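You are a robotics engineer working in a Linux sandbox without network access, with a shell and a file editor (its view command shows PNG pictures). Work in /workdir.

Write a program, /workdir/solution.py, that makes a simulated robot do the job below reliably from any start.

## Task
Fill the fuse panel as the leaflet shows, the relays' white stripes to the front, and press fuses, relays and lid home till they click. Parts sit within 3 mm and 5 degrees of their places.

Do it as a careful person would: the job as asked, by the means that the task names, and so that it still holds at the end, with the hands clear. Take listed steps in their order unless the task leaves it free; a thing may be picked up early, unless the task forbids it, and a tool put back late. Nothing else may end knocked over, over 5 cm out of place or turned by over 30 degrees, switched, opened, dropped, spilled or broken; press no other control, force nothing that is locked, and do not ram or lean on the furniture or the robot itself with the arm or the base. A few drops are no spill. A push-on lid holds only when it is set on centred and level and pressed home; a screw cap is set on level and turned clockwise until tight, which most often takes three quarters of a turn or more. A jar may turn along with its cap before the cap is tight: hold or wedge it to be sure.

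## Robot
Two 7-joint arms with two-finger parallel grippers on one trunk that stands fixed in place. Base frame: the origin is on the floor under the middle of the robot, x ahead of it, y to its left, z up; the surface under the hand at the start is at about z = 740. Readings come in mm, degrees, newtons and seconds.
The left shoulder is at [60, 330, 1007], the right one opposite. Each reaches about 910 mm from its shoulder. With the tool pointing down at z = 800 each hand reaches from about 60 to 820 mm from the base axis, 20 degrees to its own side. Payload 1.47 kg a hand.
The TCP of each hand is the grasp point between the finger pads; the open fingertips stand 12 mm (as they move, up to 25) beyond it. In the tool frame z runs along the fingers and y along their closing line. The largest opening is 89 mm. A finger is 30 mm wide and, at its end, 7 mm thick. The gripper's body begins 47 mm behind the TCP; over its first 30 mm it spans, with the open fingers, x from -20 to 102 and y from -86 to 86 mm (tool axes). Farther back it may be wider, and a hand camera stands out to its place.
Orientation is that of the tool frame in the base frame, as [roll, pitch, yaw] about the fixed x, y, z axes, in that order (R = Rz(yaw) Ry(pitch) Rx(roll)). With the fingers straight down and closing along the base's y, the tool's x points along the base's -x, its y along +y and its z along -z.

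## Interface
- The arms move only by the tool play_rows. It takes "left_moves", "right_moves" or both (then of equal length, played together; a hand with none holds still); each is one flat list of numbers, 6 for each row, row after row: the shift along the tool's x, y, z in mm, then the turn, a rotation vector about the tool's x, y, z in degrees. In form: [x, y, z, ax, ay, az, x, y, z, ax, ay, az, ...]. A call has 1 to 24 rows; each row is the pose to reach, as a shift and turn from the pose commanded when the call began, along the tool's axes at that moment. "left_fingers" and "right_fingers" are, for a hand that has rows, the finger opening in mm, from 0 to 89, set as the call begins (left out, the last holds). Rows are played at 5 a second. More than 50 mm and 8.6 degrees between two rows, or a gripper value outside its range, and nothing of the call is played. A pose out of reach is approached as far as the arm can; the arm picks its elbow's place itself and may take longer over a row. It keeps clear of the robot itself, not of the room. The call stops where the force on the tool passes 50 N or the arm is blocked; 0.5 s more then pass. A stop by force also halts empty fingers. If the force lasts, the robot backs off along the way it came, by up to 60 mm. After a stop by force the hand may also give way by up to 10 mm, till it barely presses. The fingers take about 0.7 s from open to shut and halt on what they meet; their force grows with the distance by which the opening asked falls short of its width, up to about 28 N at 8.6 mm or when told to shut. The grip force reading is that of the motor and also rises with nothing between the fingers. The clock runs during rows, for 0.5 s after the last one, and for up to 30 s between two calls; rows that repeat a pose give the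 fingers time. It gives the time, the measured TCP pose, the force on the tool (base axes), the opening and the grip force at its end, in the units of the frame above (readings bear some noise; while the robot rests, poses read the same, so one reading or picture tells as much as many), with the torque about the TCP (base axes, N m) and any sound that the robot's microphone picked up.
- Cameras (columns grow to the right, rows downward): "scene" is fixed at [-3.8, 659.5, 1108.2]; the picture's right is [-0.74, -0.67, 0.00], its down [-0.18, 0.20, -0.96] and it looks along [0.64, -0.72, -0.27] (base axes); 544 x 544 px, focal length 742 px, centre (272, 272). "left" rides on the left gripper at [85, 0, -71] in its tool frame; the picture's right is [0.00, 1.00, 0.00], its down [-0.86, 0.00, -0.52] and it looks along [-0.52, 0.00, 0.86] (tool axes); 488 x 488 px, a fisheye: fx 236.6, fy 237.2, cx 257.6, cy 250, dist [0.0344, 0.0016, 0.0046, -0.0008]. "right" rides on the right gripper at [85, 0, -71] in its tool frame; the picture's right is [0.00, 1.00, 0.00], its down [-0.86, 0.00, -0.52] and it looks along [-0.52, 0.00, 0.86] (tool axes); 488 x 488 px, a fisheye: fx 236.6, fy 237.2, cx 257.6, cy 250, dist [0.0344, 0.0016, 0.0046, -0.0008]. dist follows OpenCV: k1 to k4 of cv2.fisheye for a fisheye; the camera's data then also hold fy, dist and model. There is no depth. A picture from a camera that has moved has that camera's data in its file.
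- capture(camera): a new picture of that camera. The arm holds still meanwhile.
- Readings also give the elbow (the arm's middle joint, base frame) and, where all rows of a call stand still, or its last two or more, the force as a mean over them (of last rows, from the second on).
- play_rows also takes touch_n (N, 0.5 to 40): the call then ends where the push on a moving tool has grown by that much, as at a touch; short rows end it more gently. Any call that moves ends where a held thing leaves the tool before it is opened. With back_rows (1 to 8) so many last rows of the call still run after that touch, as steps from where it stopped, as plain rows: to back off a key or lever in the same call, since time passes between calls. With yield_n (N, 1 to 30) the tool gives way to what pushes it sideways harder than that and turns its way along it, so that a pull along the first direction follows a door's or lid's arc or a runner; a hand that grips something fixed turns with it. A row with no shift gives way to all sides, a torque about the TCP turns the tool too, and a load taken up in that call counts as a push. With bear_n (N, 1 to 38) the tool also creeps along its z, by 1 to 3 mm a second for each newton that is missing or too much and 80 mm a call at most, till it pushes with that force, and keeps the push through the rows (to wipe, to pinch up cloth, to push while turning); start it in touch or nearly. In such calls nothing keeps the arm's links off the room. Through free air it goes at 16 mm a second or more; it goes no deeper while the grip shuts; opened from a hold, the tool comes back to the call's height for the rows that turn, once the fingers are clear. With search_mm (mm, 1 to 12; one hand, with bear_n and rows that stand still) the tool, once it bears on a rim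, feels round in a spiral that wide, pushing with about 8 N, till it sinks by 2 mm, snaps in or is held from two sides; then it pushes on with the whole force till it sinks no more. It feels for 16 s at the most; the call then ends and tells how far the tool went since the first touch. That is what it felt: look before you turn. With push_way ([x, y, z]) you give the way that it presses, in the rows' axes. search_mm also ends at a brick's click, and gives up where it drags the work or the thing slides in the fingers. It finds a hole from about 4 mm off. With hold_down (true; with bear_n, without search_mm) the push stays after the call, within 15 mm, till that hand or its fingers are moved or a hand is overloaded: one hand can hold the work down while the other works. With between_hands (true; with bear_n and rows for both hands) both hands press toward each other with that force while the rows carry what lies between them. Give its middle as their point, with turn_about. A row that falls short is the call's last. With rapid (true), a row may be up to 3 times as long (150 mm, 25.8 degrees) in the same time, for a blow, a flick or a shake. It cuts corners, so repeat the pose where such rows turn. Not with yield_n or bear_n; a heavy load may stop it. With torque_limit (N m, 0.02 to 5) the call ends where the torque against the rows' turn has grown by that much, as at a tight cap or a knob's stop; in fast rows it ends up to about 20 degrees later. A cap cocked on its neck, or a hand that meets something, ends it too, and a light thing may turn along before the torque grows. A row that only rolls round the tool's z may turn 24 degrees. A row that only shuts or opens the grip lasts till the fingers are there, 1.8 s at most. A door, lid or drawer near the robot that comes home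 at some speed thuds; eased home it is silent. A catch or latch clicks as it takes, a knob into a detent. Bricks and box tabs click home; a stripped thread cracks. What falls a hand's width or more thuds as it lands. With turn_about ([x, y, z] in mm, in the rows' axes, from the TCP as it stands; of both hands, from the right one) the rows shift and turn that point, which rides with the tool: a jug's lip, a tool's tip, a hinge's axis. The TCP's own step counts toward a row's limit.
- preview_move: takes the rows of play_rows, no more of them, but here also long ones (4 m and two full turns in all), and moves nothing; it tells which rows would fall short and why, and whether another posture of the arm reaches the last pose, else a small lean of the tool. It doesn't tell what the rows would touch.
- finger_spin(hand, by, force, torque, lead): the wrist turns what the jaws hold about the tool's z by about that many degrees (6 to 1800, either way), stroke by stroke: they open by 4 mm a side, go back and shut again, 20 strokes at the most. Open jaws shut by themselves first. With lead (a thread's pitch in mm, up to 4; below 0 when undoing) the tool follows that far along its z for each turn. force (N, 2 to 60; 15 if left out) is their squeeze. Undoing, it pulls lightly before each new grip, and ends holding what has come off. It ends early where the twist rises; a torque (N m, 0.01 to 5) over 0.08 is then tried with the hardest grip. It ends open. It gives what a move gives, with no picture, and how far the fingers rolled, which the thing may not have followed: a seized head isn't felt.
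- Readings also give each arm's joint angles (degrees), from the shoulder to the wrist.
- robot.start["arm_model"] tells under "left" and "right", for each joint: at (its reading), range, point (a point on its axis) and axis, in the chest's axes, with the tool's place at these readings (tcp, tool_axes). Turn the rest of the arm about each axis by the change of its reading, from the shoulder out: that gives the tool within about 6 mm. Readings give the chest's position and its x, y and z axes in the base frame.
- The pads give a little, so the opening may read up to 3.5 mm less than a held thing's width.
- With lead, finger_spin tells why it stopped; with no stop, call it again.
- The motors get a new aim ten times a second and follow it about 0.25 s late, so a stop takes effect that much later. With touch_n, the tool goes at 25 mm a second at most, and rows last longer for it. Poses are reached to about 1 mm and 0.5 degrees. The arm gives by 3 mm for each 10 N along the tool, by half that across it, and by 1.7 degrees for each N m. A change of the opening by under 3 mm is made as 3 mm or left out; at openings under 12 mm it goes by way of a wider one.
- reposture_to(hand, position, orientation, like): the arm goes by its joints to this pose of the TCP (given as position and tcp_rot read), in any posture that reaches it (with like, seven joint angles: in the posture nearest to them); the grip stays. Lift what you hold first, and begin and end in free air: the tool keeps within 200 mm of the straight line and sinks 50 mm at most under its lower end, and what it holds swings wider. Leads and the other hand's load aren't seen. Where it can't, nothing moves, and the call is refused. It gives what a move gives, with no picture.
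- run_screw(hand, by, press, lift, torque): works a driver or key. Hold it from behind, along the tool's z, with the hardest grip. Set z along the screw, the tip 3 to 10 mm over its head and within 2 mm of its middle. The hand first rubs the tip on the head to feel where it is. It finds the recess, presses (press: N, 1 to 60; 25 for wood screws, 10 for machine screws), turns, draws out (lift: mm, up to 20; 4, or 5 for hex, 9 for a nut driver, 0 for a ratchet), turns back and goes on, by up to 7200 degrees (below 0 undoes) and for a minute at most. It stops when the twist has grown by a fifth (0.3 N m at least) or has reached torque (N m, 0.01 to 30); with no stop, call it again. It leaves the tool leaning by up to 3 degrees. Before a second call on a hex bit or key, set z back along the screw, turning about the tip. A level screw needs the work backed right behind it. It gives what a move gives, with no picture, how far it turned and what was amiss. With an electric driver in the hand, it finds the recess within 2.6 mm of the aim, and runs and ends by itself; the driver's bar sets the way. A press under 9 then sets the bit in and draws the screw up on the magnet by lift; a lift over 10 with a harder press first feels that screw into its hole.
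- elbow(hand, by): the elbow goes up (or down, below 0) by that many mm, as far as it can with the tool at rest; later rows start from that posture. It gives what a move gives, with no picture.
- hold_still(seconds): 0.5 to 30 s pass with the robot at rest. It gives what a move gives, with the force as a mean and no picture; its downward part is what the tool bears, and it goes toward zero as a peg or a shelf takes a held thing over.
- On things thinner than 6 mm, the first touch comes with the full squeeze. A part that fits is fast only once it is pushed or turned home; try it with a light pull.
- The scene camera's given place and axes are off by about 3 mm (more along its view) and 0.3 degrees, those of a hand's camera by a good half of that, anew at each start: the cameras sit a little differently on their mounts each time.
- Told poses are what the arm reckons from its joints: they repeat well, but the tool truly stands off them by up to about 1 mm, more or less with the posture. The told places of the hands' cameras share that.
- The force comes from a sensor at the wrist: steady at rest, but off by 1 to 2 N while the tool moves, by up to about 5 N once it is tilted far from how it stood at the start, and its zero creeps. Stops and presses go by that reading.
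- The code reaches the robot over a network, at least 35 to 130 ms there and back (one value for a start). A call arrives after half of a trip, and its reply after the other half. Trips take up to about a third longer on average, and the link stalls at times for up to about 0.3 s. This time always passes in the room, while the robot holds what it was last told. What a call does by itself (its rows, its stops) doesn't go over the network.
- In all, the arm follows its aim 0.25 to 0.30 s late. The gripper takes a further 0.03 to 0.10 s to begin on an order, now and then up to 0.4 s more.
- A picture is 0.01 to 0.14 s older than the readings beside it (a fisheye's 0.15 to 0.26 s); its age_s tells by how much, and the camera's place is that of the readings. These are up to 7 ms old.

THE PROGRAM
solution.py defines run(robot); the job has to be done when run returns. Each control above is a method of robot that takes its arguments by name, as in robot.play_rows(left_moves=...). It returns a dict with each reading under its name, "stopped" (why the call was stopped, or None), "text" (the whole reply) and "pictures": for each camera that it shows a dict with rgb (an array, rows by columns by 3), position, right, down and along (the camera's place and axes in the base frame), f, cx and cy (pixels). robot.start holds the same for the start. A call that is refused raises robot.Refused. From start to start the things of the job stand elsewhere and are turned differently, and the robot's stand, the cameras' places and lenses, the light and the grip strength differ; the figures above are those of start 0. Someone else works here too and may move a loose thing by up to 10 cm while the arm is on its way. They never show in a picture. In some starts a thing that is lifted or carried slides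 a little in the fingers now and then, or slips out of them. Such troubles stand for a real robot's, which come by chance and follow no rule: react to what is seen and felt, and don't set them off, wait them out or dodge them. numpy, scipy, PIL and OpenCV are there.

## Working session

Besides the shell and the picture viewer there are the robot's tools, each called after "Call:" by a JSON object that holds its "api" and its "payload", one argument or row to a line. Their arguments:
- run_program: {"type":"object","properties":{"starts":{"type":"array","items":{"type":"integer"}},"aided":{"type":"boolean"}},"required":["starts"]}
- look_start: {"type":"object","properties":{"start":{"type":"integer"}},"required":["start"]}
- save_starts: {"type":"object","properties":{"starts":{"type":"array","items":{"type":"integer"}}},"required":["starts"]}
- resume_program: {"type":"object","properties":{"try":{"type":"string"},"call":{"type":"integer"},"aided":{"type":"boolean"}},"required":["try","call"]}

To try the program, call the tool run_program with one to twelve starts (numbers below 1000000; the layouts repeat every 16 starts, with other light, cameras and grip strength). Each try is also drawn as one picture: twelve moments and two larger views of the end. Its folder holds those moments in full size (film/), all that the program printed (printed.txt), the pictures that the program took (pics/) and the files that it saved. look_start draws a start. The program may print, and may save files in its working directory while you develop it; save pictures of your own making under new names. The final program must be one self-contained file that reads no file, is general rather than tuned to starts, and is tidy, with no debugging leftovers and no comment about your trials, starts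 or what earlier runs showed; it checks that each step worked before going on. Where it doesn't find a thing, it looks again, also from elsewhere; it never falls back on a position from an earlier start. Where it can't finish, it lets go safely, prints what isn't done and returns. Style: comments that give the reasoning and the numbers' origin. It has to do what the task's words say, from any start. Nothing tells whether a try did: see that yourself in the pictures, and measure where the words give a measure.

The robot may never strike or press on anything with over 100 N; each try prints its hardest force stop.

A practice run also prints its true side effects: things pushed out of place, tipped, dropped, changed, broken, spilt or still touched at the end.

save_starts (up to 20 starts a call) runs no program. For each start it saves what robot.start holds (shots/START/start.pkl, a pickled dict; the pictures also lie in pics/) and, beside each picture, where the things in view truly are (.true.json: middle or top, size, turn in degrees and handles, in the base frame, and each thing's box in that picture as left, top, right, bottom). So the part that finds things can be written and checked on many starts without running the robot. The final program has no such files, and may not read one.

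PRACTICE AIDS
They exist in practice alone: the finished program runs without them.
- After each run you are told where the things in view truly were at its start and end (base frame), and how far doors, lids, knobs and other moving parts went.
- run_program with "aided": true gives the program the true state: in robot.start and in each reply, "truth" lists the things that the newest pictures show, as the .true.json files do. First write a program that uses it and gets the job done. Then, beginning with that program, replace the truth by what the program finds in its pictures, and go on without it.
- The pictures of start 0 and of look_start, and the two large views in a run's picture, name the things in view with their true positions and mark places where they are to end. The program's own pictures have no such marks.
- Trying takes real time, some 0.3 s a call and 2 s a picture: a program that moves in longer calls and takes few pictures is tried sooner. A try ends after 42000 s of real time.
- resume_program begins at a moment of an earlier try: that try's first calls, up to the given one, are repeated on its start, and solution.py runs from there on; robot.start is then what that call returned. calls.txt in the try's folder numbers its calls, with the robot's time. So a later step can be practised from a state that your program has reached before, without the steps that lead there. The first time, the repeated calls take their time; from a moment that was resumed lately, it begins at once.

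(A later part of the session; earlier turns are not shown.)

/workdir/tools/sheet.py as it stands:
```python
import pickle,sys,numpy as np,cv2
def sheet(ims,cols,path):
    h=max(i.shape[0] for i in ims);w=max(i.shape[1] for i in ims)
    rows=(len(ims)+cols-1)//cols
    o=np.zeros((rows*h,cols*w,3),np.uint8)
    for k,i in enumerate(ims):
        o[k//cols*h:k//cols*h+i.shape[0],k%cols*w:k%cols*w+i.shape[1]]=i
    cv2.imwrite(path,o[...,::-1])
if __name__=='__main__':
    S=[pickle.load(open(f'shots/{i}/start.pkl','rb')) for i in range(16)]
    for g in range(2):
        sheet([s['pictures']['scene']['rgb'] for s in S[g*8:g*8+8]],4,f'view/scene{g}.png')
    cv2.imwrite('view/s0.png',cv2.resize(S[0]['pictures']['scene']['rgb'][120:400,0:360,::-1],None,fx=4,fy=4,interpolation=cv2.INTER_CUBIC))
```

```bash
cd /workdir; cat src/60_job*
```

```text
# ---------------------------------------------------------------------- the job

# Where to try next after a miss, in a part's hops: most often it is off to the back
# or front, because one camera tells a held part's distance least well.
HOPS = ((0, 0), (0, 1), (0, -1), (1, 0), (-1, 0), (0, 2), (0, -2),
        (1, 1), (-1, -1), (1, -1), (-1, 1))


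def cheapest(options):
    """Of options that begin with their cost, the rest of the cheapest; None if there are none."""
    best = min(options, key=lambda option: option[0], default=None)
    return best and best[1:]


def nearest(hands, place):
    return min(hands, key=lambda hand: distance(place, hand.shoulder))


def home_of(kind, x, y, panel):
    return panel * Pose([x, y, GRIPS[kind].seat])


class Job:
    def __init__(self, robot):
        self.hands = [Hand(robot, "right"), Hand(robot, "left")]
        self.panel = None
        self.seated = []         # the parts that are home
        self.failed = []         # the fingertips' places in attempts to take the part in work
        self.lead = None         # where the part in work was last seen or let go

    @property
    def overview(self):
        return [picture for hand in self.hands for picture in hand.overview]

    @property
    def solids(self):
        return self.seated + fixtures(self.panel)

    def only(self, hand):
        """Make room for one hand."""
        for other in self.hands:
            if other is not hand:
                other.park()
        return hand

    # ---- looking

    def look(self, hand, views):
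        """Pictures from those views that there are, with the seated parts blanked out."""
        pictures = []
        for view in filter(None, views):
            self.only(hand)
            with suppress(Trouble):              # a picture from a little elsewhere does as well
                hand.travel(view, 0)
            pictures.append(hand.picture())
            for part in self.seated:
                pictures[-1].hide(part.hull(2))
        return pictures

    def survey(self, number):
        """Picture the workplace: at first from high up, then from lower and from other places."""
        for hand in self.hands:
            if number == 0:
                spots = [(610, y) for y in ((-450, -150) if hand.side < 0 else (250, 50))]
            else:
                across = (-560, -380, -200) if hand.side < 0 else (330, 150, -30)
                spots = [(x, y + 45 * (number - 1))
                         for x, way in ((360, 1), (520, -1), (720, 1)) for y in across[::way]]
            height = 250 if number else 330
            views = [hand.view(np.array([*spot, TABLE_Z]), height) for spot in spots]
            hand.overview = self.look(hand, views)

    def look_round(self, hand, part):
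        """New pictures of the table in front of a hand, to tell where there is room."""
        middle = np.clip(part.middle[1], -350, 120)
        return self.look(hand, [hand.view(np.array([530, middle + y, TABLE_Z]), 300, lean=4)
                                for y in (-130, 130)])

    def prepare(self):
        """Find the panel, and let each hand learn its camera's mount on it."""
        for number in range(3):
            self.survey(number)
            score, self.panel = max(map(search_panel, self.overview), key=lambda found: found[0])
            if score > .35 and all(self.calibrate(hand) for hand in self.hands[::-1]):
                return
        raise Trouble("the panel is nowhere to be seen")

    def calibrate(self, hand):
        # Swinging and leaning the camera sets its mount's error apart from the panel's place.
        hand.panel = self.panel
        views = [hand.view(self.panel.p, 185, swing=swing, lean=lean)
                 for swing, lean in ((-45, 16), (0, 38), (0, 4), (45, 16))]
        done = hand.calibrate(self.look(hand, views))
        self.panel = hand.panel
        return done

    def find(self, kind, colour):
        """Look closely at each likely place; when none is left, survey anew and ask for less."""
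        for number in range(4):
            if number:
                self.survey(number)
            places = [] if self.lead is None else [self.lead]
            if number or not places:
                seen = sightings(self.overview, kind, colour, self.panel, number > 0)
                places += [place for _, place in seen]
            best, least = None, .5 - .12 * number
            finds = (found for place in places for found in self.inspect(kind, colour, place))
            for sure, part in finds:
                # What could not be taken time and again is perhaps something else: it has to wait.
                if sure > least and self.misses(part) < number + (10 if sure > .9 else 2):
                    best, least = part, sure
                if least > .7:
                    break
            if best:
                self.lead = best.middle
                return best
        raise Hopeless("it is nowhere to be seen")

    def misses(self, part):
        """How often the fingers went for this place in vain."""
        return sum(distance(tips.mean(0)[:2], part.middle[:2]) < 30 for tips in self.failed)

    def inspect(self, kind, colour, place):
        """Yield what parts of this sort lie at or near a place, each seen from several sides."""
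        # The area takes in a part that has been moved by 100 mm or has bounced away.
        height, size = (230, 560) if kind == "lid" else (180, 320)
        hands = [hand for hand in self.hands if hand.view(place, height)]
        if not hands:
            return
        hand = nearest(hands, place)
        wide = self.look(hand, [hand.view(place, height)])
        area = Pose(place, spin(-90)), size, size
        spots = sightings(wide, kind, colour, self.panel, True, area)
        spots.sort(key=lambda spot: distance(spot[1], place) / 300 - spot[0])
        for _, spot in spots[:2]:
            # A top may glare and a side be lettered, so look at it from two sides too.
            above, low, aside = hand.view(spot, height), height - 15, 80 * hand.side
            beside = hand.view(spot, low, aside) or hand.view(spot, low, -aside)
            if distance(spot[:2], hand.shoulder[:2]) < 560:
                lengthwise = hand.view(spot, low, beyond=70, lean=0)
            else:
                lengthwise = hand.view(spot, low, beyond=-90)
            if above and beside:
                first = wide if distance(spot[:2], place[:2]) < 50 else self.look(hand, [above])
                pictures = first + self.look(hand, [beside, lengthwise])
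                yield examine(pictures, kind, colour, spot, self.panel)

    # ---- taking and setting down

    def hindrance(self, part, grasp, opening):
        """10 for each point of the gripper in something solid, 5 for each like attempt in vain."""
        tool = part.pose * grasp
        points, tips = tool.at(gripper_points(opening)), tool.at(fingertips(opening))
        return (10 * sum(solid.contains(points).sum() for solid in self.solids)
                + 5 * sum(distance(tips[:, None], old).min(1).max() < 9 for old in self.failed))

    def in_the_way(self, part, grasp, opening):
        """How many points of the gripper beside the panel lie where the pictures show no table."""
        points = (part.pose * grasp).at(gripper_points(opening))
        return blocked(points[~over(self.panel, points, 0)], part.pictures)

    def can_take(self, hand, part, grasp):
        return (hand.can_work_at(part.pose * grasp)
                and self.hindrance(part, grasp, GRIPS[part.kind].opening) < 10)

    def approach(self, hand, part, grasp, opening):
        """Bring the open fingers round a part, to 3 mm above the grasp, which is given back.

        The part may have been moved meanwhile, so go in gently and look once more.
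        """
        found_anew = self.misses(part) > 0
        self.failed.append((part.pose * grasp).at(fingertips(opening)))
        self.only(hand).travel(hand.raised(part.pose * grasp), opening)
        for corrections_left in (2, 1, 0):
            goal = part.pose * grasp
            if hand.feel_down(hand.pose.p[2] - goal.p[2] - 3, 5, 4):
                raise Trouble("the fingers met something on the way down")
            sight = np.linspace(part.middle, hand.pose.at(CAMERA), 40)[1:]
            if not corrections_left or any(solid.contains(sight).any() for solid in self.solids):
                break
            pictures = [hand.picture()]
            pose, scores = search(part.shape, pictures, part.colour, part.pose, SEEN)
            # White turns grey in the hand's shade, so it shows by its edges alone.
            faded = part.colour in HUES and colour_share(part, pictures, part.colour) < .1
            if WEIGHTS @ scores < .75 or faded:
                if found_anew:                   # so it merely shows badly from here
                    break
                raise Trouble("it is no longer where it was seen")
            part.pose = refine(part.shape, pictures, pose, part.pose, SEEN)
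            off = goal.inverse() * (part.pose * grasp)
            if abs(off.p[0]) < 2 and abs(off.p[1]) < 1.5 and abs(turn_vector(off.R)).max() < 4:
                break
            hand.move(hand.pose.moved(UP * 35), step=15)
            hand.move((part.pose * grasp).moved(UP * 38))
        return goal

    def pick(self, hand, part, grasp, rough_opening=None):
        """Take a part and lift it. Only in a proper grasp is it known how wide it has to read."""
        grip = GRIPS[part.kind]
        goal = self.approach(hand, part, grasp, rough_opening or grip.opening)
        if part.kind in HOLDERS and not part.upright:
            # A fallen fuse is so thin that the fingers have to feel for its floor.
            hand.feel_down(8, 1.5, 3)
            hand.nudge(UP * 1.2)
        else:
            hand.nudge(UP * (goal.p[2] - hand.pose.p[2]))
        for picture in self.overview:
            picture.hide(part.hull(5))
        hand.grip(0)
        if hand.width < 2.5 if rough_opening else abs(hand.width - grip.width) > 2.5:
            raise Trouble(f"the fingers shut to {hand.width:.1f} mm")
        hand.least_width, self.failed = 2 if rough_opening else grip.width - 5, []
        # The pads centre the part between them and square it up.
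        hand.load = part.placed(hand.pose.inverse().at(part.middle) * [1, 0, 1], grasp.R.T)
        # Slowly at first, so that a fuse leaves its holder behind.
        hand.play([hand.pose.moved(UP * rise) for rise in (2, 5, 9, 14, 20, 28)])

    def put_down(self, hand, spot, axes):
        """Set the load down on the table with the tool's axes as given, and let go."""
        load = hand.load
        goal = Pose([*(spot[:2] - (axes @ load.middle)[:2]), 0], axes)
        lowest = goal.at(np.vstack([load.hull(0), fingertips(hand.width)]))[:, 2].min()
        hand.travel(goal.moved(UP * (TABLE_Z + 40 - lowest)))
        start = hand.pose.p[2]
        touched = hand.feel_down(30, 5, 4) or hand.feel_down(33, 1.4, 3)
        if not touched or start - hand.pose.p[2] < 22:       # it may have slid down by 18 mm
            raise Trouble("the table is not where it should be set down")
        self.lead = hand.pose.at(load.middle)
        hand.let_go()

    def free_spot(self, near, pictures, choices):
        """The nearest spot on the table and a choice, for which all poses are in reach and clear.

        choices(spot) yields (choice, [(hand, tool pose, opening), ...]). Gives None if there
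        is no such spot. A tightly folded arm may not get quite down, so that is second best.
        """
        spots = [np.array([x, y, TABLE_Z])
                 for x in range(430, 640, 35) for y in range(-540, 330, 35)]
        room, tight = grid(70, 70, 10).reshape(-1, 3) + 12 * UP, []
        for spot in sorted(spots, key=lambda spot: distance(spot, near)):
            if blocked(room + spot, pictures):
                continue
            for choice, poses in choices(spot):
                if all(hand.can_work_at(pose) for hand, pose, _ in poses):
                    count = sum(blocked(pose.at(gripper_points(opening)), pictures)
                                + (not hand.reaches(pose, ARM_EASY))
                                for hand, pose, opening in poses)
                    if count == 0:
                        return spot, choice
                    if count <= 8:               # so few are mostly stains or shadows
                        tight.append((count, spot, choice))
        return cheapest(tight)

    def set_aside(self, hand, near, pictures):
        """Set the load down in the open. A fuse is tilted so that it settles on its flat side."""
        if hand.load.kind in HOLDERS:
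            tilts = [tool_axes(0, lean) @ turn([roll, 0, 0])
                     for lean, roll in ((0, 0), (20, 0), (45, 0), (0, 30), (0, -30))]
            tilt = max(tilts, key=lambda axes: abs(axes[2] @ hand.load.pose.R[:, 1]))
        else:
            tilt = tool_axes(0, np.clip(lean_of(hand.pose.R), 0, 55))

        def choices(spot):
            axes = spin(heading(spot - hand.shoulder)) @ tilt
            yield axes, [(hand, Pose(spot + 30 * UP, axes), hand.width + 12)]

        place = self.free_spot(near, pictures, choices)
        if not place:
            raise Trouble("there is no free place on the table")
        self.put_down(hand, *place)

    # ---- setting a part right

    def direct_grasps(self, part, x, y):
        """Grasps of an upright part that also do for seating it, as (cost, hand, part, grasp)."""
        home = home_of(part.kind, x, y, self.panel)
        # Fuses and lid fit either way round; a relay's stripe has to come to the front.
        for hand, angle in product(self.hands, (0,) if part.kind == "relay" else (0, 180)):
            same = part.placed(part.middle, part.pose.R @ spin(angle))
            for lean in LEANS:
                grasp = end_grasp(part.kind, lean)
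                if hand.can_work_at(home * grasp) and self.can_take(hand, same, grasp):
                    _, camera, outward = hand.split(same.pose * grasp)
                    far = distance(same.middle, hand.shoulder)
                    yield lean + abs(camera - outward) / 20 + far / 50, hand, same, grasp
                    break

    def free_up(self, part):
        """Bring a part into the open, when it is hemmed in or too far for its proper grasp."""
        best = cheapest(
            (3 * self.hindrance(part, grasp, opening) + self.in_the_way(part, grasp, opening)
             + awkwardness + distance(part.middle, hand.shoulder) / 200, hand, grasp, opening)
            for awkwardness, grasp, opening in rough_grasps(part)
            for hand in self.hands if hand.can_work_at(part.pose * grasp))
        if not best:
            raise Hopeless("no hand reaches it")
        hand, grasp, opening = best
        pictures = self.look_round(hand, part)
        self.pick(hand, part, grasp, opening)
        self.set_aside(hand, part.middle, pictures)
        hand.unwind()

    def relocate(self, hand, part, grasp, pictures, choices):
        """Take a part and set it down in one of the chosen ways; with no room for that, anyhow."""
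        place = self.free_spot(part.middle, pictures, choices)
        if not place:
            return self.free_up(part)
        self.pick(hand, part, grasp)
        self.put_down(hand, *place)
        hand.unwind()

    def right_relay(self, relay, x, y):
        """One step towards a relay that stands with its stripe to the front.

        Taken at one lean and set down at another, it is tipped by a quarter turn. Where it
        lies wrong for that, or stands already, it is only set down with another heading.
        """
        opening, rise = GRIPS["relay"].opening, relay.pose.R[2, 2]
        sideways = rise ** 2 < .5
        across = heading(relay.pose.R[:, 2 if sideways else 1])
        angles = (0, 180) if sideways else (0, 90, 180, 270)     # no pins between the pads
        grasps = [(hand, relay_grasp(relay, across + angle, lean), angle, lean)
                  for hand, angle, lean in product(self.hands, angles, (TIP_FROM, 5, 15, 25, 35))]
        grasps = [option for option in grasps if self.can_take(option[0], relay, option[1])]
        plain = [option for option in grasps if option[3] != TIP_FROM]
        if not plain:
            return self.free_up(relay)
        handiest = nearest([option[0] for option in grasps], relay.middle)
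        relay.pictures += self.look_round(handiest, relay)
        tipping = [(hand, grasp, angle, lean) for hand, grasp, angle, lean in grasps
                   if lean == TIP_FROM and rise < .5 and not (sideways and angle)
                   and not self.in_the_way(relay, grasp, opening)]
        hand, grasp, lean = cheapest(
            (self.in_the_way(relay, grasp, opening) + abs(lean) / 15 + (hand is not handiest),
             hand, grasp, lean) for hand, grasp, _, lean in tipping or plain)

        def choices(spot):
            """Ways to set it down from which its next step can be made."""
            outward = heading(spot - hand.shoulder)
            for swing in (0, 30, -30, 60, -60) + (() if tipping else (90, -90, 120, -120)):
                axes = tool_axes(outward + swing, TIP_TO if tipping else lean)
                turned = axes @ grasp.R.T
                stands = turned[2, 2] > .5
                after = relay.placed(spot + UP * (24.6 if stands else 13.7), turned)
                poses = [(hand, after.pose * grasp, opening)]
                if not tipping and not stands:
                    towards = heading(turned[:, 2]) if sideways else outward + swing
                    poses += [(hand, after.pose * relay_grasp(after, towards, TIP_FROM), opening)]
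                if tipping or not stands or any(self.direct_grasps(after, x, y)):
                    yield axes, poses

        self.relocate(hand, relay, grasp, relay.pictures, choices)

    def raise_fuse(self, fuse, x, y):
        """Take a lying fuse, pivot it upright in the fingers and seat it.

        No lean of the tool turns it by a full quarter with the fingers clear of the panel. So
        its blades are drawn over the back edge of a seated relay, and it turns between the pads.
        """
        grasp = flat_grasp(fuse, heading(fuse.pose.R[:, 2]))
        upright = end_grasp(fuse.kind, PIVOT_TO)
        seating = home_of(fuse.kind, x, y, self.panel) * upright
        able = [hand for hand in self.hands if hand.can_work_at(seating)]
        takers = [hand for hand in able if self.can_take(hand, fuse, grasp)]
        if not takers:
            return self.shift_fuse(fuse, able)
        hand = nearest(takers, fuse.middle)
        self.pick(hand, fuse, grasp)

        shape, relay = fuse.shape, SHAPES["relay"]
        edge = (home_of("relay", *SOCKETS[1][2:], hand.panel)
                * Pose([0, relay.depth / 2, relay.height]))
        # The cap's way, behind and above that edge: the blades meet it 5 mm up from their tips.
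        length = shape.height + shape.pins - 1.2
        before, after = np.radians([90 - PIVOT_LEAN, PIVOT_LEAN - PIVOT_EDGE])
        low = length * np.cos(before) - 5
        way = [(length * np.sin(before) + 4, low), (2, low + .15 * length),
               (-length * np.sin(after) - 3, length * np.cos(after) - .5)]
        axes, to_cap = tool_axes(self.panel.yaw + 90, PIVOT_LEAN), UP * (shape.height - 1.5)
        cap = hand.load.pose.at(to_cap)
        poses = [Pose(edge.at([0, back, up]) - axes @ cap, axes) for back, up in way]
        hand.travel(poses[0])
        for pose in poses[1:]:
            hand.move(pose, step=3)
        hand.rise()
        hand.load.pose = Pose(cap - upright.R.T @ to_cap, upright.R.T)
        self.seat(hand, x, y, PIVOTED)

    def shift_fuse(self, fuse, able):
        """Lay a fallen fuse down anew, so that an able hand can take it from its cap's side."""
        across = heading(fuse.pose.R[:, 2])
        grasps = [flat_grasp(fuse, across + angle) for angle in (0, 180)]
        best = cheapest((distance(fuse.middle, hand.shoulder), hand, grasp)
                        for hand in self.hands for grasp in grasps
                        if self.can_take(hand, fuse, grasp))
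        if not best:
            return self.free_up(fuse)
        hand, grasp = best
        opening = GRIPS[fuse.kind].opening

        def choices(spot):
            for towards, taker in product(range(-120, 121, 30), able):
                after = fuse.placed(spot + UP * fuse.shape.depth / 2,
                                    spin(towards - across) @ fuse.pose.R)
                setting, taking = after.pose * grasp, after.pose * flat_grasp(after, towards)
                yield setting.R, [(hand, setting, opening), (taker, taking, opening)]

        self.relocate(hand, fuse, grasp, self.look_round(hand, fuse), choices)

    # ---- seating

    def porch(self, hand, x):
        """A pose in front of the panel, where the load shows against bare table."""
        load, options = hand.load, []
        for aside, y in product((0, -60, 60, -120, 120), (-150, -200)):
            pose = hand.raised(self.panel * Pose([x + aside, y, 0]) * load.pose.inverse())
            eye, corners = pose.at(CAMERA), pose.at(load.hull(6))
            behind = eye + (corners - eye) * (TABLE_Z + 15 - eye[2]) / (corners[:, 2:] - eye[2])
            options.append(((not hand.reaches(pose), blocked(behind, self.overview)), pose))
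        return cheapest(options)[0]

    def seat(self, hand, x, y, doubt):
        """Bring the load to its socket and press it home; after misses, measure it anew."""
        load, grip = hand.load, GRIPS[hand.load.kind]
        for presses in (4, 7, len(HOPS), len(HOPS)):
            hand.travel(self.porch(hand, x))
            hand.measure(doubt)
            home = home_of(load.kind, x, y, hand.panel)
            hover = (home * load.pose.inverse()).moved(UP * (grip.entry + 14))
            if not (-8 < lean_of(hover.R) < 60 and hand.reaches(hover, slack=12)):
                raise Trouble("it has turned in the fingers")
            hand.travel(hover)
            # Seen from here, socket and load share the errors of the arm and of the camera.
            seen = load.kind != "lid" and fit_panel(hand.picture(), hand.panel)
            if seen:
                home = Pose(home_of(load.kind, x, y, seen).p, home.R)
            doubt = self.feel_way_in(hand, home, presses)
            if doubt is None:
                if not hand.clicked:
                    self.lead = home.at(load.shape.middle)
                    hand.let_go()
                    hand = self.push_home(hand, load.kind, x, y)
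                self.seated.append(Part(load.kind, load.colour, home))
                hand.let_go()
                return hand.unwind()
        raise Trouble("it does not find its way in")

    def feel_way_in(self, hand, home, presses):
        """Press the load down at its home, then round it; gives None if it is in, else a doubt."""
        load, grip = hand.load, GRIPS[hand.load.kind]
        hops, start = list(HOPS), grip.entry + 11
        for number in range(presses):
            goal = home * Pose([*np.multiply(hops.pop(0), grip.hop), 0]) * load.pose.inverse()
            touch, inside = hand.press(goal, start, grip.entry, grip.probe)
            # A fuse that isn't in would fall over when it is let go.
            if hand.clicked or inside and (load.kind not in HOLDERS or hand.resisted()):
                return None
            hand.nudge(UP * (goal.p[2] + start - hand.pose.p[2]))
            # A miss tells the load's height, and with that its distance from the camera.
            error, start = (-6 if touch is None else touch) - grip.entry, grip.entry + 5
            if inside or abs(error) > 5:
                return SLID
            if abs(error) > 1.2 and load.kind != "lid":
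                sight = load.pose.p - CAMERA
                load.pose = load.pose.moved(sight * error / -(hand.pose.R @ sight)[2])
                hops = hops if number else list(HOPS)
        return PIVOTED

    def push_home(self, holder, kind, x, y):
        """The grip gave way before the click: push with shut fingers; gives the hand that did."""
        def goal(hand, lean):
            # Their lowest corner is ahead of a narrow top, so the far one clears the relays.
            height = SHAPES[kind].height + 19 * (kind == "lid")      # with its handle
            top = home_of(kind, x, y, hand.panel).at(UP * height)
            axes = tool_axes(self.panel.yaw + 90, lean)
            return Pose(top - axes @ [-14 if kind == "relay" else -8, 0, finger_length(0)], axes)

        best = cheapest((lean + 12 * (hand is not holder), hand, goal(hand, lean))
                        for hand, lean in product(self.hands, (2, 6) + LEANS)
                        if hand.can_work_at(goal(hand, lean)))
        if best:
            hand, pose = best
            start = GRIPS[kind].entry + 6
            self.only(hand).travel(pose.moved(UP * start), 0)
            for _ in range(2):
                hand.press(pose, start, 3)
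                if hand.clicked:
                    return hand
        raise Trouble("it does not click home")

    # ---- one part, from wherever it is to its place

    def advance(self, kind, colour, x, y):
        """Find the part and do the next thing that it needs."""
        part = self.find(kind, colour)
        direct = (part.upright or kind == "lid") and cheapest(self.direct_grasps(part, x, y))
        if direct:
            hand, part, grasp = direct
            self.pick(hand, part, grasp)
            self.seat(hand, x, y, TAKEN)
        elif kind == "lid":
            self.failed = []                     # it has no other grasp, so allow that one anew
            raise Trouble("no hand gets a grip on its handle")
        elif kind == "relay" and not part.askew:
            self.right_relay(part, x, y)
        elif kind in HOLDERS and part.flat:
            self.raise_fuse(part, x, y)
        else:
            self.free_up(part)

    def install(self, kind, colour, x, y):
        self.lead, self.failed, before = None, [], len(self.seated)
        for _ in range(30):                      # an upturned relay alone needs up to seven
            try:
                self.advance(kind, colour, x, y)
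            except Hopeless:
                raise
            except Trouble as trouble:
                print(f"{colour} {kind}: {trouble}")
                self.recover()
            if len(self.seated) > before:
                return
        raise Trouble("too many attempts went wrong")

    def recover(self):
        """No load in the hands, and the fingers clear of everything."""
        for hand in self.hands:
            for attempt in range(4):
                try:
                    if hand.load and attempt < 3:
                        self.set_aside(hand, hand.pose.p - [60 * attempt, 0, 0], self.overview)
                    if hand.lost_at is not None:
                        self.lead, hand.lost_at = np.append(hand.lost_at[:2], TABLE_Z + 20), None
                    elif hand.load or hand.pose.p[2] < CRUISE_Z - 20 and hand.width > 5:
                        hand.load = None
                        hand.grip(min(hand.width + 8, 89))
                    hand.park()
                    break
                except Trouble as trouble:
                    print(f"While clearing the {hand.name} hand: {trouble}")


def run(robot):
    job = Job(robot)
    steps = SOCKETS + [("lid", "dark", 0, 0)]
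    try:
        job.prepare()
        while steps:
            job.install(*steps[0])
            steps.pop(0)
    except Trouble as trouble:
        left = ", ".join(f"{colour} {kind}" for kind, colour, *_ in steps)
        print(f"Stopped: {trouble}. Not fitted: {left}.")
    job.recover()
```

```bash
cd /workdir; cat src/48_grips* src/50_hand*
```

```text
# ---------------------------------------------------------------------- grips
# Every part is taken by its ends, so that the fingers fit between its neighbours in the panel
# and the camera looks at it from behind. A grasp is the tool's pose in the part's frame.

Grip = namedtuple("Grip", [
    "opening",   # before the grip
    "width",     # as read in the grip; the lid is held by its handle
    "floor",     # height of the fingers' lowest corner above the part's underside
    "seat",      # height of that underside above the panel when it is home
    "entry",     # the way from where the part meets the panel till it is home
    "hop",       # a little less than the width of its socket's funnel
    "probe"])    # the force at which a part that has found its way in has given way
GRIPS = {"relay": Grip(45, 28.4, 4, .8, 10.7, 1.9, 16),
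         "maxi": Grip(41, 29.3, 4, .6, 12, 1.6, 15),
         "blade": Grip(27, 19.1, 2, .1, 6.4, 1.3, 9),
         "lid": Grip(85, 69.9, 48, -12, 12, 2.2, 9)}
# How far a load may be off the planned grasp (spreads for search: ahead, along the closing line
# and up): as it is taken, once it has pivoted between the pads, and once it has slid too.
TAKEN, PIVOTED, SLID = DOUBTS = ((2.5, .4, .5, .5, 1.2, .5), (1.5, .6, .7, .5, 10, .5),
                                 (2.5, .6, 4, .5, 10, .5))
SEEN = (1.5, 1.5, .3, 0, 0, 3)             # the same for a resting part, as examine tells it
LEANS = (10, 16, 22, 28, 34, 40, 46, 52)   # leaning the tool lets the arm reach farther
TIP_FROM, TIP_TO = -30, 60     # the widest leans at which camera and wrist keep off the table
# Leans: while a fuse is pivoted; that at which it would be upright as its blades reach the edge
# that turns it; and that at which it is upright once they have slid off that edge.
PIVOT_LEAN, PIVOT_EDGE, PIVOT_TO = 50, 22, 10


def end_grasp(kind, lean):
    """For an upright part. The more the fingers lean, the nearer their corner comes to it."""
    grip, axes = GRIPS[kind], tool_axes(90, lean)
    ahead = min(SHAPES[kind].depth, 28) / 4 + 8 * max(0, 1 - lean / 45)
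    corner = np.array([0, -ahead, grip.floor])
    return Pose(corner - axes @ [-15, 0, finger_length(grip.width)], axes)


def relay_grasp(relay, towards, lean):
    """For a relay however it rests: the fingertips 4 mm beyond the middle of its body."""
    axes = tool_axes(towards, lean)
    return relay.pose.inverse() * Pose(relay.middle - 21 * axes[:, 2], axes)


def flat_grasp(fuse, towards):
    """For a fallen fuse: its cap 5 mm inside the fingers' corner, their tips 1 mm off the floor."""
    shape, axes = fuse.shape, tool_axes(towards, 0)
    cap = fuse.pose.at(UP * (shape.height - 1.5))
    corner = 10 if axes[:, 0] @ fuse.pose.R[:, 2] < -.5 else -10
    tip = finger_length(GRIPS[fuse.kind].width) + 1 - shape.depth / 2
    return fuse.pose.inverse() * Pose(cap - axes @ [corner, 0, tip], axes)


def rough_grasps(part):
    """Grasps from all round, good only for shifting a part, as (awkwardness, grasp, opening).

    Pads that meet it askew turn it square as they shut. Upright fingers may take it by
    either end of their width; leaning ones have only their lowest corner.
    """
    heights, hull = part.pose.at(part.shape.corners)[:, 2], part.hull(0)
    centre = np.append(hull.mean(0)[:2], max(heights.min() + 1, heights.max() - 14))
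    in_slot = part.upright and part.kind in HOLDERS
    # Best shut along an axis that lies level: from end to end, else from face to face.
    square = heading(part.pose.R[:, np.argmin(abs(part.pose.R[2]) + [0, .3, .6])]) + 90
    for angle in range(0, 360, 90 if in_slot else 15):
        towards = square + angle
        span = np.ptp(hull @ level(towards + 90))
        askew = abs(wrap(angle, 90)) + abs(wrap(angle, 180)) / 6
        for lean, back in ((0, 3), (0, 15), (0, 27), (20, 3), (40, 3)):
            axes, corner = tool_axes(towards, lean), centre - back * level(towards)
            tool = Pose(corner - axes @ [-15, 0, finger_length(span)], axes)
            yield (askew + lean / 2) / 5 + (back != 15), part.pose.inverse() * tool, span + 8


# ---------------------------------------------------------------------- the hands

# From arm_model: the last wrist joint is 247 mm behind the TCP, the one before it 76 mm
# beside that, and the stretched arm spans 649 mm. The rest is kept for the elbow.
WRIST_BACK, WRIST_ASIDE, ARM_SPAN = 247.0, 76.0, 632.0
ARM_EASY = 270.0                           # folded further, it has to swing its elbow aside
SHOULDER_OVER = 125.0                      # joint 1 is under 100 unless the upper arm has flipped
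CRUISE_Z = CLEAR_Z + 50                    # a relay's pins hang 42 mm below the TCP, the lid 72
PUSH_N = 42.0                              # fits take up to about 35 N, and a call stops at 50
STIFFNESS = 1.15                           # N/mm, as read when the arm pushes down
GIVE = .27                                 # mm/N: a sideways step that takes a force off


def fingertips(opening):
    """The corners of the fingers' ends, in the tool frame."""
    return np.array([(x, side * (opening / 2 + y), finger_length(opening))
                     for x in (-15, 15) for side in (-1, 1) for y in (0, 7)])


def gripper_points(opening):
    """Points all over the gripper, in the tool frame, with a few mm to spare."""
    tip, half = finger_length(opening), opening / 2
    fingers = [(x, side * (half + y), tip - z) for x in range(-15, 16, 5) for side in (-1, 1)
               for y, z in ((2, 0), (9, 0), (10, 14), (18, 20), (26, 40), (42, 60))]
    ribs = ((-25, 60, -47), (30, 60, -47), (70, 28, -45), (108, 28, -45), (118, 28, -80),
            (-45, 50, -90), (-50, 40, -130))     # across body and camera: x, half width, z
    body = [(x, y, z) for x, wide, z in ribs for y in np.linspace(-wide, wide, 5)]
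    return np.array(fingers + body)


class Hand:
    def __init__(self, robot, name):
        self.robot, self.name = robot, name
        self.side = 1 if name == "left" else -1
        self.shoulder = np.array([60.0, 330.0 * self.side, 1007.0])
        self.rest = Pose([420, self.side * 570, 1000], tool_axes(self.side * 35, 10))
        self.mount = np.zeros(6)         # its camera's error, see calibrate
        self.table = self.panel = None   # the table's colour and the panel's pose, as it sees them
        self.empty = None                # a plan of the empty panel's top
        self.overview = []               # pictures of its half of the workplace
        self.load = None                 # the part that it holds, posed in the tool frame
        self.least_width = 0             # with the fingers nearer than this, the load is gone
        self.lost_at = None              # where a load slipped out
        self.clicked = False             # whether a fit was heard to snap
        self.tare = np.zeros(3)          # the force that it read in free air before a push
        self.read(robot.start)

    def read(self, reply):
        def value(key):
            return np.array(reply[f"{self.name}_{key}"], float)

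        axes = Rotation.from_euler("xyz", value("tcp_rot"), degrees=True).as_matrix()
        self.pose = Pose(value("position"), axes)
        self.force, self.joints = value("wrist_force"), value("joint angles")
        self.width, self.stopped = float(value("width")), reply["stopped"]
        self.clicked |= "snap" in reply["text"]

    def call(self, control, **arguments):
        try:
            self.read(getattr(self.robot, control)(**arguments))
        except self.robot.Refused as refusal:
            raise Trouble(f"the robot refused: {refusal}") from refusal

    # ---- where it can go

    def split(self, pose):
        """An orientation as a tilt (rotation vector) and the camera's heading before it.

        Also gives the heading from the shoulder to the wrist: with the camera on that
        side, joint 7 is in the middle of its range.
        """
        fingers = pose.R[:, 2]
        tilt = unit(np.cross(-UP, fingers)) * np.degrees(np.arccos(np.clip(-fingers[2], -1, 1)))
        outward = heading(pose.p - WRIST_BACK * fingers - self.shoulder)
        return tilt, outward + wrap(heading(turn(-tilt) @ pose.R[:, 0]) - outward), outward

    def reaches(self, pose, least=150, slack=0):
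        """Whether the arm gets there, with room in joint 7, clear of leaflet and parked hand.

        least is the span to which the arm may fold.
        """
        fingers = pose.R[:, 2]
        wrist = pose.p - WRIST_BACK * fingers - self.shoulder
        lengthwise = wrist @ fingers
        span = np.hypot(lengthwise, distance(wrist, lengthwise * fingers) - WRIST_ASIDE)
        _, camera, outward = self.split(pose)
        # A lean across the arm rolls joint 5, and joint 7 has to make up for it.
        off = abs(camera - outward)
        roll = max(off, off + 1.15 * lean_of(pose.R) * np.sin(np.radians(off)))
        # The camera's far end comes nearest to the leaflet, which leans back by 35 degrees.
        nose = pose.at([120, 0, -60])
        beside, behind, _ = self.panel.inverse().at(nose) if self.panel else np.zeros(3)
        clear = behind < LEAFLET_BEHIND + .7 * (nose[2] - TABLE_Z) or abs(beside) > LEAFLET_HALF
        return (least < span < ARM_SPAN + slack and off < 130 and roll < 150 and clear
                and self.side * pose.p[1] > -330 - slack)

    def raised(self, pose):
        """The pose, lifted so far that gripper and load pass over everything on the table."""
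        height = CRUISE_Z + (35 if self.load and self.load.kind == "lid" else 0)
        return pose.moved(UP * max(0, height - pose.p[2]))

    def can_work_at(self, pose):
        return self.reaches(pose) and self.reaches(self.raised(pose))

    # ---- moving

    def path(self, goal, step):
        """Poses on a straight line to the goal, turning the way joint 7 allows."""
        tilt, camera, outward = self.split(self.pose)
        wound = outward + self.side * self.joints[6]
        camera = wound + wrap(camera - wound)
        new_tilt, new_camera, _ = self.split(goal)
        angle = np.hypot(distance(new_tilt, tilt), new_camera - camera)
        count = int(max(distance(goal.p, self.pose.p) / step, angle / 7.5)) + 1  # a row takes 8.6
        return [Pose(self.pose.p + share * (goal.p - self.pose.p),
                     turn(tilt + share * (new_tilt - tilt))
                     @ tool_axes(camera + share * (new_camera - camera), 0))
                for share in np.arange(1, count + 1) / count]

    def play(self, poses, fingers=None, **options):
        """One call. Rows count from the commanded pose, which in free air is the read one."""
        steps = [self.pose.inverse() * pose for pose in poses]
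        options[self.name + "_moves"] = [float(number) for step in steps
                                         for number in (*step.p, *turn_vector(step.R))]
        if fingers is not None:
            options[self.name + "_fingers"] = float(fingers)
        self.call("play_rows", **options)
        if self.load and self.width < self.least_width:
            self.lost_at, self.load = self.pose.at(self.load.middle), None
            raise Trouble("it slipped out of the fingers")

    def nudge(self, shift):
        """A small shift; the second row lets the arm settle."""
        self.play([self.pose.moved(shift)] * 2)

    def grip(self, opening):
        self.play([self.pose] * 4, opening)      # the fingers take up to 0.7 s

    def move(self, goal, fingers=None, step=40.0, **options):
        """Go to a pose through free air and come to rest there."""
        may_unwind = goal.p[2] > CRUISE_Z - 5
        for _ in range(5):
            poses = self.path(goal, step)
            self.play((poses + poses[-1:])[:24], fingers, **options)
            if self.stopped:
                trouble = Trouble(f"the {self.name} hand was stopped: {self.stopped}")
                if self.load:
                    self.grip(0)                 # tells whether the load is still there
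                raise trouble
            if may_unwind and abs(self.joints[0]) > SHOULDER_OVER and self.pose.p[2] > CRUISE_Z - 5:
                self.unwind()
                may_unwind = False
            off = self.pose.inverse() * goal
            if np.linalg.norm(off.p) < 2 and np.linalg.norm(turn_vector(off.R)) < 1:
                return
        raise Trouble(f"the {self.name} hand does not get to {goal.p.round()}")

    def rise(self):
        if self.raised(self.pose).p[2] > self.pose.p[2] + 8:
            self.move(self.raised(self.pose), step=15)

    def travel(self, goal, fingers=None):
        """Up, across and down to a pose; down gently, for something may have fallen there."""
        self.rise()
        self.move(self.raised(goal), fingers, step=30 if self.load else 40)
        if self.pose.p[2] > goal.p[2] + 2:
            self.move(goal, step=5, touch_n=10)

    def feel_down(self, depth, step, force):
        """Lower the tool, but stop at a touch; tells whether there was one."""
        count = int(np.ceil(depth / step))
        self.play([self.pose.moved(-UP * depth * (row + 1) / count) for row in range(count)],
                  touch_n=force)
        return bool(self.stopped)

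    def unwind(self):
        """The arm may go on with its wrist or its shoulder flipped over: set that right."""
        if (abs(self.joints[[0, 2, 4]]) < [SHOULDER_OVER, 75, 75]).all() and self.joints[5] > 5:
            return
        # It has most room for that at its own side. If refused even there, it goes on as it is.
        for start in (self.pose.moved(UP * max(0, 930 - self.pose.p[2])), self.rest):
            self.play(self.path(start, 30)[:24])
            place = [520.0, float(np.clip(self.pose.p[1], -400, 400)), 950.0]
            outward = heading(place - self.shoulder)
            angles = Rotation.from_matrix(tool_axes(outward, 10)).as_euler("xyz", degrees=True)
            elbow_up = [float(-self.side * outward), 20, 0, 110, 0, 45, 0]
            with suppress(Trouble):
                return self.call("reposture_to", hand=self.name, position=place,
                                 orientation=angles.tolist(), like=elbow_up)

    def park(self):
        """Out of the other hand's way, and clear of the work."""
        if distance(self.pose.p, self.rest.p) > 10:
            self.travel(self.rest)
            self.unwind()
            self.travel(self.rest)

    def let_go(self):
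        if self.load:
            opening, self.load = max(GRIPS[self.load.kind].opening, self.width + 7), None
            self.grip(opening)
        self.rise()

    # ---- pressing

    def press(self, goal, start, entry, probe=PUSH_N):
        """Lower the tool from start mm above a goal till something clicks, or holds out.

        The arm gives sideways under a push, which would pivot a part in the fingers, so each
        step makes up for that. What hasn't given way at the probing force is pushed no further.
        Gives the height of the first touch, and whether the thing went in.
        """
        self.move(goal.moved(UP * start), step=10)
        self.clicked, self.tare = False, self.force
        floor = PANEL_Z + .5 - goal.at(fingertips(self.width))[:, 2].min()
        touch, anchor, yielded, last = None, None, np.zeros(2), 0
        for _ in range(60):
            force, off = self.force - self.tare, self.pose.p - goal.p
            touch = off[2] if touch is None and force[2] > 1.8 else touch
            anchor = off if anchor is None and force[2] > 8 else anchor
            inside = touch is not None and (off[2] < touch - .6 or off[2] < entry - 6)
            # The click comes 3 mm before home; with the tool much lower, the grip is only sliding.
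            if (self.clicked or self.stopped or force[2] > (PUSH_N if inside else probe)
                    or off[2] < max(floor, min(touch or 0, 6) - 5.5)):
                break
            if touch is None:
                sideways = np.clip(-.6 * off[:2], -.6, .6) * (off[2] > entry + 2)
            else:
                # Yield to the funnel, then hold that place; and foresee what the next step needs.
                sideways = GIVE * force[:2] + (0 if anchor is None else .7 * (anchor - off)[:2])
                sideways += (yielded + sideways) * np.clip(force[2] - last, 0, 2) / max(force[2], 5)
                yielded += sideways
            last = force[2]
            down = 2.5 if touch is None and off[2] > entry + 5 else 1.7      # 1.7 mm adds 2 N
            self.play([self.pose.moved([*sideways, -down])])
        if not self.stopped:                     # take the push off the way it came on
            self.nudge([*-.8 * yielded, .85 * force[2] / STIFFNESS])
        for _ in range(3):
            force = self.force - self.tare
            if force[2] < 2.5:
                break
            self.play([self.pose.moved([*GIVE * force[:2], .7 * force[2] / STIFFNESS])])
        return touch, inside

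    def resisted(self):
        """After a press: whether the load holds out against a pull of about 3 N."""
        self.nudge(UP * ((self.force - self.tare)[2] + 3.5) / STIFFNESS)
        pull = -(self.force - self.tare)[2]
        self.nudge(-UP * max(pull, 0) / STIFFNESS)
        return pull > 1.3

    # ---- seeing

    def picture(self):
        # A picture is 0.2 s old, and the arm still creeps by half a mm after a move.
        self.call("hold_still", seconds=.5)
        data = self.robot.capture(camera=self.name)["pictures"][self.name]
        picture = Picture(data, self.pose, self.width, self.mount)
        table = relate_to_table(picture, self.table)
        self.table = table if self.table is None else self.table
        if self.empty is not None:
            discount_panel(picture, self.panel, self.empty)
        return picture

    def view(self, target, height, aside=0, beyond=0, swing=0, lean=16):
        """A pose with the camera so far above a target, to its left and beyond it; or None.

        The fingers hide what lies more than 27 degrees behind the tool's axis, so where the
        arm needs a greater lean to get there, the camera looks from the near side.
        What lies near the shoulder is seen from farther beyond it.
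        """
        towards = heading(target - self.shoulder) + swing
        leans = sorted(range(0, 57, 4), key=lambda angle: abs(angle - lean))
        for least, further, tried in product((ARM_EASY, 150), (0, 35, 70), leans):
            axes = tool_axes(towards, tried)
            ahead = min(beyond + further, height * np.tan(np.radians(20 - tried)))
            pose = Pose(target + spin(towards) @ [ahead, aside, height] - axes @ CAMERA, axes)
            pose = pose.moved(UP * max(0, CLEAR_Z + 32 - pose.p[2]))
            if self.reaches(pose, least):
                return pose
        return None

    def calibrate(self, pictures):
        """Find the camera mount's error and the panel's pose; tells whether that worked.

        The panel has to lie alike in all these close pictures. And the fingers have to show
        where they are, for a load is centred between them.
        """
        # Two cameras may differ by 6 mm as yet, so each picture has to give its own guess.
        seen = [(picture, fit_panel(picture, search_panel(picture)[1])) for picture in pictures]
        seen = [(picture, picture.pose.inverse() * pose) for picture, pose in seen if pose]
        if len(seen) < 3:
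            return False
        column = np.median([picture.finger_column() for picture in pictures + self.overview])

        def misfit(x):
            # Weights: a mount is good to 3 mm and 0.25 degrees, a told pose to 0.5 and 0.15.
            errors = [x[:3] / 3, x[3:6] / .25]
            for picture, local in seen:
                picture.remount(x[:6])
                pose = picture.pose * local
                fingers = picture.project(picture.tool.at([15, 0, finger_length(0) - 3.5]))
                errors += [(pose.p - [x[6], x[7], PANEL_Z]) / .5,
                           turn_vector(pose.R @ spin(-x[8])) / .15, [(fingers[0] - column) / .3]]
            return np.concatenate(errors)

        x = least_squares(misfit, [0] * 6 + [*self.panel.p[:2], self.panel.yaw], loss="soft_l1").x
        self.mount, self.panel = x[:6], Pose([x[6], x[7], PANEL_Z], spin(x[8]))
        for picture in pictures + self.overview:
            picture.remount(self.mount)
        self.empty = np.median([panel_top(picture, self.panel)[0] for picture in pictures], 0)
        for picture in self.overview:
            discount_panel(picture, self.panel, self.empty)
        return True

    def measure(self, doubt):
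        """See how the load sits in the fingers now: it can slide and pivot between the pads.

        One camera tells distance and pitch poorly, so the grasp tells those as long as that fits.
        """
        load, pictures = self.load, [self.picture()]
        expected, axes = self.pose * load.pose, spin(self.pose.yaw)
        colour = load.colour if load.colour in HUES else "shaded"
        for spread in DOUBTS[DOUBTS.index(doubt):]:
            pose, scores = search(load.shape, pictures, colour, expected, spread, axes)
            if WEIGHTS @ scores > (.8 if spread is SLID else 1.5):       # a good fit scores 2 to 3
                pose = refine(load.shape, pictures, pose, expected, spread, axes)
                load.pose = self.pose.inverse() * pose
                return
```

```bash
cd /workdir; cat src/30_panel*; head -c 1500 runs/045_start530/calls.txt; cat tools/u.py
```

```text
# ---------------------------------------------------------------------- the panel
# Panel and parts have x to the right, y to the back and z up. The panel's origin is
# the middle of its top. All sizes were measured in rectified close-up pictures.

PANEL_Z = 776.0
LEAFLET_BEHIND = 140.0     # from this far behind the panel's middle, the leaflet leans back
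LEAFLET_HALF = 340.0       # and it ends within this to either side

# The leaflet's steps 2 to 5, in its order: kind, colour, and the socket's x and y.
# The panel's print bears the same colours, and it is found by them.
SOCKETS = (
    [("relay", colour, x, 30.3) for colour, x in (("grey", -66), ("black", 0), ("green", 66))]
    + [("maxi", "green", 75, -11.5), ("maxi", "blue", 75, -38.5)]
    + [("blade", colour, x, y)
       for y, colours in ((-11.5, ("red", "orange", "yellow", "blue")),
                          (-38.5, ("blue", "white", "red", "yellow")))
       for x, colour in zip((-83, -49, -15, 19), colours)])

# The frame printed round a socket: half width, half depth, and the line's thickness.
# It is white round a relay and has the fuse's colour round a fuse.
FRAMES = {"blade": (11.45, 3.9, 2.2), "maxi": (16.65, 5.9, 2.4), "relay": (16.3, 16.2, 1.3)}
INKS = {"red": (200, 50, 45), "orange": (230, 140, 50), "yellow": (235, 205, 50),
        "blue": (55, 100, 190), "green": (50, 160, 70), "white": (235, 235, 235)}
# Mixes of R, G and B in which a frame stands out but the white text beside it doesn't.
INK_MIXES = {"red": (1, -.7, -.3), "orange": (.8, 0, -1), "yellow": (.3, .5, -1),
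             "blue": (-.8, 0, 1), "green": (-.8, 1, -.2), "white": (.3, .4, .3)}


def search_panel(picture):
    """Match a drawing of the panel's top against the table; gives a score and a pose."""
    def features(rgb):
        red, green, blue = np.moveaxis(rgb, -1, 0)
        mixes = [red - green, .35 * (red + green) - .7 * blue, .1 * (red + green + blue)]
        return cv2.GaussianBlur(np.dstack(mixes), (0, 0), 1)

    x, y, _ = np.moveaxis(grid(208, 108, .5), -1, 0)
    drawing = np.full(x.shape + (3,), 50, np.float32)
    for kind, colour, sx, sy in SOCKETS:
        width, depth, line = FRAMES[kind]
        on_frame = abs(np.maximum(abs(x - sx) - width, abs(y - sy) - depth)) < line / 2
        drawing[on_frame] = INKS["white" if kind == "relay" else colour]
        if kind != "relay":                      # the caption, as a grey bar
            drawing[(abs(x - sx) < 13) & (abs(y - sy + depth + 5) < 2.2)] = 140
    drawing = features(cv2.resize(drawing, None, fx=.25, fy=.25, interpolation=cv2.INTER_AREA))

    found = []
    for yaw in range(-130, -49, 4):              # its front faces the robot, more or less
        area = Pose([650, -60, PANEL_Z], spin(yaw))
        plan = features(picture.plan(area, 900, 560, 2))
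        plan[::2, ::2] += 2                      # else a blank area may match by rounding errors
        match = cv2.matchTemplate(plan, drawing, cv2.TM_CCOEFF_NORMED)
        _, score, _, spot = cv2.minMaxLoc(match)
        shift = (np.array(spot) - (np.array(match.shape[::-1]) - 1) / 2) * [2, -2]
        found.append((score, area * Pose([*shift, 0])))
    return max(found, key=lambda entry: entry[0])


def frame_pieces():
    """Short pieces of the printed frames: middles, normals, colour mixes, thicknesses."""
    pieces = []
    for kind, colour, x, y in SOCKETS:
        width, depth, line = FRAMES[kind]
        mix = INK_MIXES["white" if kind == "relay" else colour]
        for side in range(4):
            normal, along = level(90 * side), level(90 * side + 90)
            out, half = (depth, width) if side % 2 else (width, depth)
            count = max(1, int(half // 4))
            for offset in 6 * (np.arange(count) - (count - 1) / 2):
                pieces.append(([x, y, 0] + out * normal + offset * along, normal, mix, line))
    return [np.array(column) for column in zip(*pieces)]


def fit_panel(picture, guess):
    """The panel's pose as this picture has it, from a guess good to 4 mm; or None.

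    The middle of a printed line is not shifted by blur, so the fit is good to about
    a tenth of a pixel. Hidden pieces show no line and drop out; a fifth has to remain.
    """
    middles, normals, mixes, lines = frame_pieces()
    along, index = np.cross(UP, normals), np.arange(len(middles))
    taps = np.linspace(-2.4, 2.4, 25) / (lines[:, None] / 2)     # 0.2 mm apart
    ridge = (1 - taps ** 2) * np.exp(-taps ** 2 / 2)
    ridge = unit(ridge - ridge.mean(1, keepdims=True))
    pose = guess
    for reach in (5, 2, 1.2):
        across = np.arange(-reach - 2.4, reach + 2.41, .2)
        points = (middles[:, None, None] + across[:, None, None] * normals[:, None, None]
                  + np.linspace(-2, 2, 5)[:, None] * along[:, None, None])
        profiles = np.einsum("ntsc,nc->nt", picture.at(pose.at(points)), mixes)
        windows = np.lib.stride_tricks.sliding_window_view(profiles / 5, 25, 1)
        response = np.einsum("ntk,nk->nt", windows, ridge)
        best, fraction, peaked = peaks(response)
        strength = response[index, best]
        # A line is well above the grain, and its profile correlates with the ridge by 0.7.
        good = peaked & (strength > 25) & (strength > .7 * 5 * windows[index, best].std(1))
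        if good.sum() < 25:
            return None
        seen = (middles + (across[12 + best] + .2 * fraction)[:, None] * normals)[good]
        pixels = picture.project(pose.at(seen))
        way = unit(picture.project(pose.at(seen + along[good])) - pixels)[:, ::-1] * [-1, 1]

        def misfit(change):
            tried = pose.moved(change[:3], change[3:])
            off = ((picture.project(tried.at(middles[good])) - pixels) * way).sum(1)
            return np.append(off, 10 * tried.R[:2, 2])           # the panel lies about level

        fit = least_squares(misfit, np.zeros(6), loss="cauchy", f_scale=.15 * reach)
        pose = pose.moved(fit.x[:3], fit.x[3:])
    return pose if (abs(fit.fun) < .3).sum() >= 22 and distance(pose.p, guess.p) < 8 else None
1 5.5 s play_rows
2 7.3 s play_rows
3 8.4 s play_rows
4 13.9 s play_rows
5 15.2 s play_rows
6 16.3 s hold_still
7 16.4 s capture
8 18.9 s play_rows
9 20.0 s hold_still
10 20.1 s capture
11 23.4 s play_rows
12 24.5 s play_rows
13 27.2 s play_rows
14 28.3 s hold_still
15 28.4 s capture
16 30.3 s play_rows
17 31.4 s hold_still
18 31.5 s capture
19 37.1 s play_rows
20 38.2 s hold_still
21 38.3 s capture
22 40.6 s play_rows
23 41.9 s play_rows
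24 43.0 s hold_still
25 43.1 s capture
26 45.0 s play_rows
27 46.1 s hold_still
28 46.2 s capture
29 48.5 s play_rows
30 49.6 s hold_still
31 49.7 s capture
32 58.0 s play_rows
33 59.1 s play_rows
34 60.2 s play_rows
35 64.2 s play_rows
36 66.1 s play_rows
37 67.2 s hold_still
38 67.3 s capture
39 69.8 s play_rows
40 71.1 s play_rows
41 72.2 s hold_still
42 72.3 s capture
43 74.2 s play_rows
44 75.3 s hold_still
45 75.4 s capture
46 77.7 s play_rows
47 78.8 s hold_still
48 79.0 s capture
49 85.3 s play_rows
50 86.4 s hold_still
51 86.5 s capture
52 88.1 s play_rows
53 89.7 s play_rows
54 90.8 s hold_still
55 91.0 s capture
56 92.3 s play_rows
57 93.7 s play_rows
58 95.0 s play_rows
59 96.1 s hold_still
60 96.2 s capture
61 100.7 s play_rows
62 101.8 s hold_still
63 102.0 s capture
64 103.4 s play_rows
65 105.1 s play_rows
66 106.2 s hold_still
67 106.3 s capture
68 107.6 s play_rows
69 109.1 s play_rows
70 110.3 s play_rows
71 111.5 s hold_still
72 111.6 s capture
73 115.8 s play_rows
74 116.9 s hold_still
75 117.0 s capture
76 118.5 s play_import sys,glob,pickle; sys.path.insert(0,'/workdir/tools')
from sheet import sheet
for _f in sorted(glob.glob('/workdir/src/*.py')): exec(compile(open(_f).read(),_f,'exec'))
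np.set_printoptions(precision=3,suppress=True,linewidth=200)
def up(i,k): return cv2.resize(i,None,fx=k,fy=k,interpolation=cv2.INTER_CUBIC)
def gam(i,g=0.6): return (255*(np.clip(i,0,255)/255.)**g).astype(np.uint8)
def u8(i): return np.ascontiguousarray(np.clip(i,0,255).astype(np.uint8))
def load(path):
    d=pickle.load(open(path if path.endswith('pkl') else path+'/D.pkl','rb')); out=[]
    for e in d['D']:
        p=Picture(e,Pose(*e['tool']),e['width'],e.get('mount',d['mount'][e['hand']])); p.tag=e['tag']; p.hand=e['hand']; p.e=e; out.append(p)
    known={}
    for p in out:
        t=relate_to_table(p,known.get(p.hand)); known.setdefault(p.hand,t)
    return out,d
RUNS=sorted(glob.glob('/workdir/runs/015_*'))+['/workdir/runs/014_start9']
def overlay(p,shape,poses,k=5,r=32,cols=((255,255,0),(0,255,255),(255,0,255))):
    c=p.project(poses[0].at(shape.middle)); c=np.clip(c.round().astype(int),r,488-r)
    im=np.ascontiguousarray(gam(up(p.rgb[c[1]-r:c[1]+r,c[0]-r:c[0]+r],k),.75))
    for pose,col in zip(poses,cols):
        eye=pose.inverse().at(p.pose.p)
        for a,b in shape.ends:
            if not shape.shows((a+b)/2,eye): continue
            X=a+np.linspace(0,1,7)[:,None]*(b-a); u=(p.project(pose.at(X))-(c-r)+.5)*k-.5
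            for q in u: cv2.circle(im,tuple(int(v*16) for v in q),12,col,-1,cv2.LINE_AA,4)
    return im
def label(im,t):
    im=np.ascontiguousarray(im); cv2.putText(im,t,(3,12),0,.42,(0,0,0),3); cv2.putText(im,t,(3,12),0,.42,(255,255,255),1); return im
def _all(path):
    out=[]
    with open(path,'rb') as f:
        while True:
            try: out.append(pickle.load(f))
            except EOFError: return out
class Run:
    def __init__(s,n):
        s.dir=glob.glob('/workdir/runs/%s*'%n)[0]; s.E=_all(s.dir+'/P.pkl'); s.S=_all(s.dir+'/S.pkl')
    def __getitem__(s,k):
        e=dict(s.E[k]); e['rgb']=cv2.imdecode(np.frombuffer(e['rgb'],np.uint8),1)
        p=Picture(e,Pose(*e['tool']),e['width'],e['mount']); relate_to_table(p,e['table']); p.e=e; p.k=k; p.tag=e['tag']; return p
    def fits(s,k): return [(w,Pose(*a),Pose(*b),sc) for kk,w,a,b,sc in s.S if kk==k]
    def ks(s,tag): return [k for k,e in enumerate(s.E) if e['tag'].endswith(tag)]
COL=dict(red=(255,0,0),blue=(0,80,255),green=(0,255,0),yellow=(255,255,0),orange=(255,128,0),grey=(110,110,110),white=(145,145,145))
def paint(p):
    o=np.zeros_like(p.rgb)
    for c,v in COL.items(): o+=np.nan_to_num(likeness(p,c))[...,None]*v
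    o[p.clear<.5]=p.rgb[p.clear<.5]*[1,.5,1]+[30,0,30]
    return u8(o)
```

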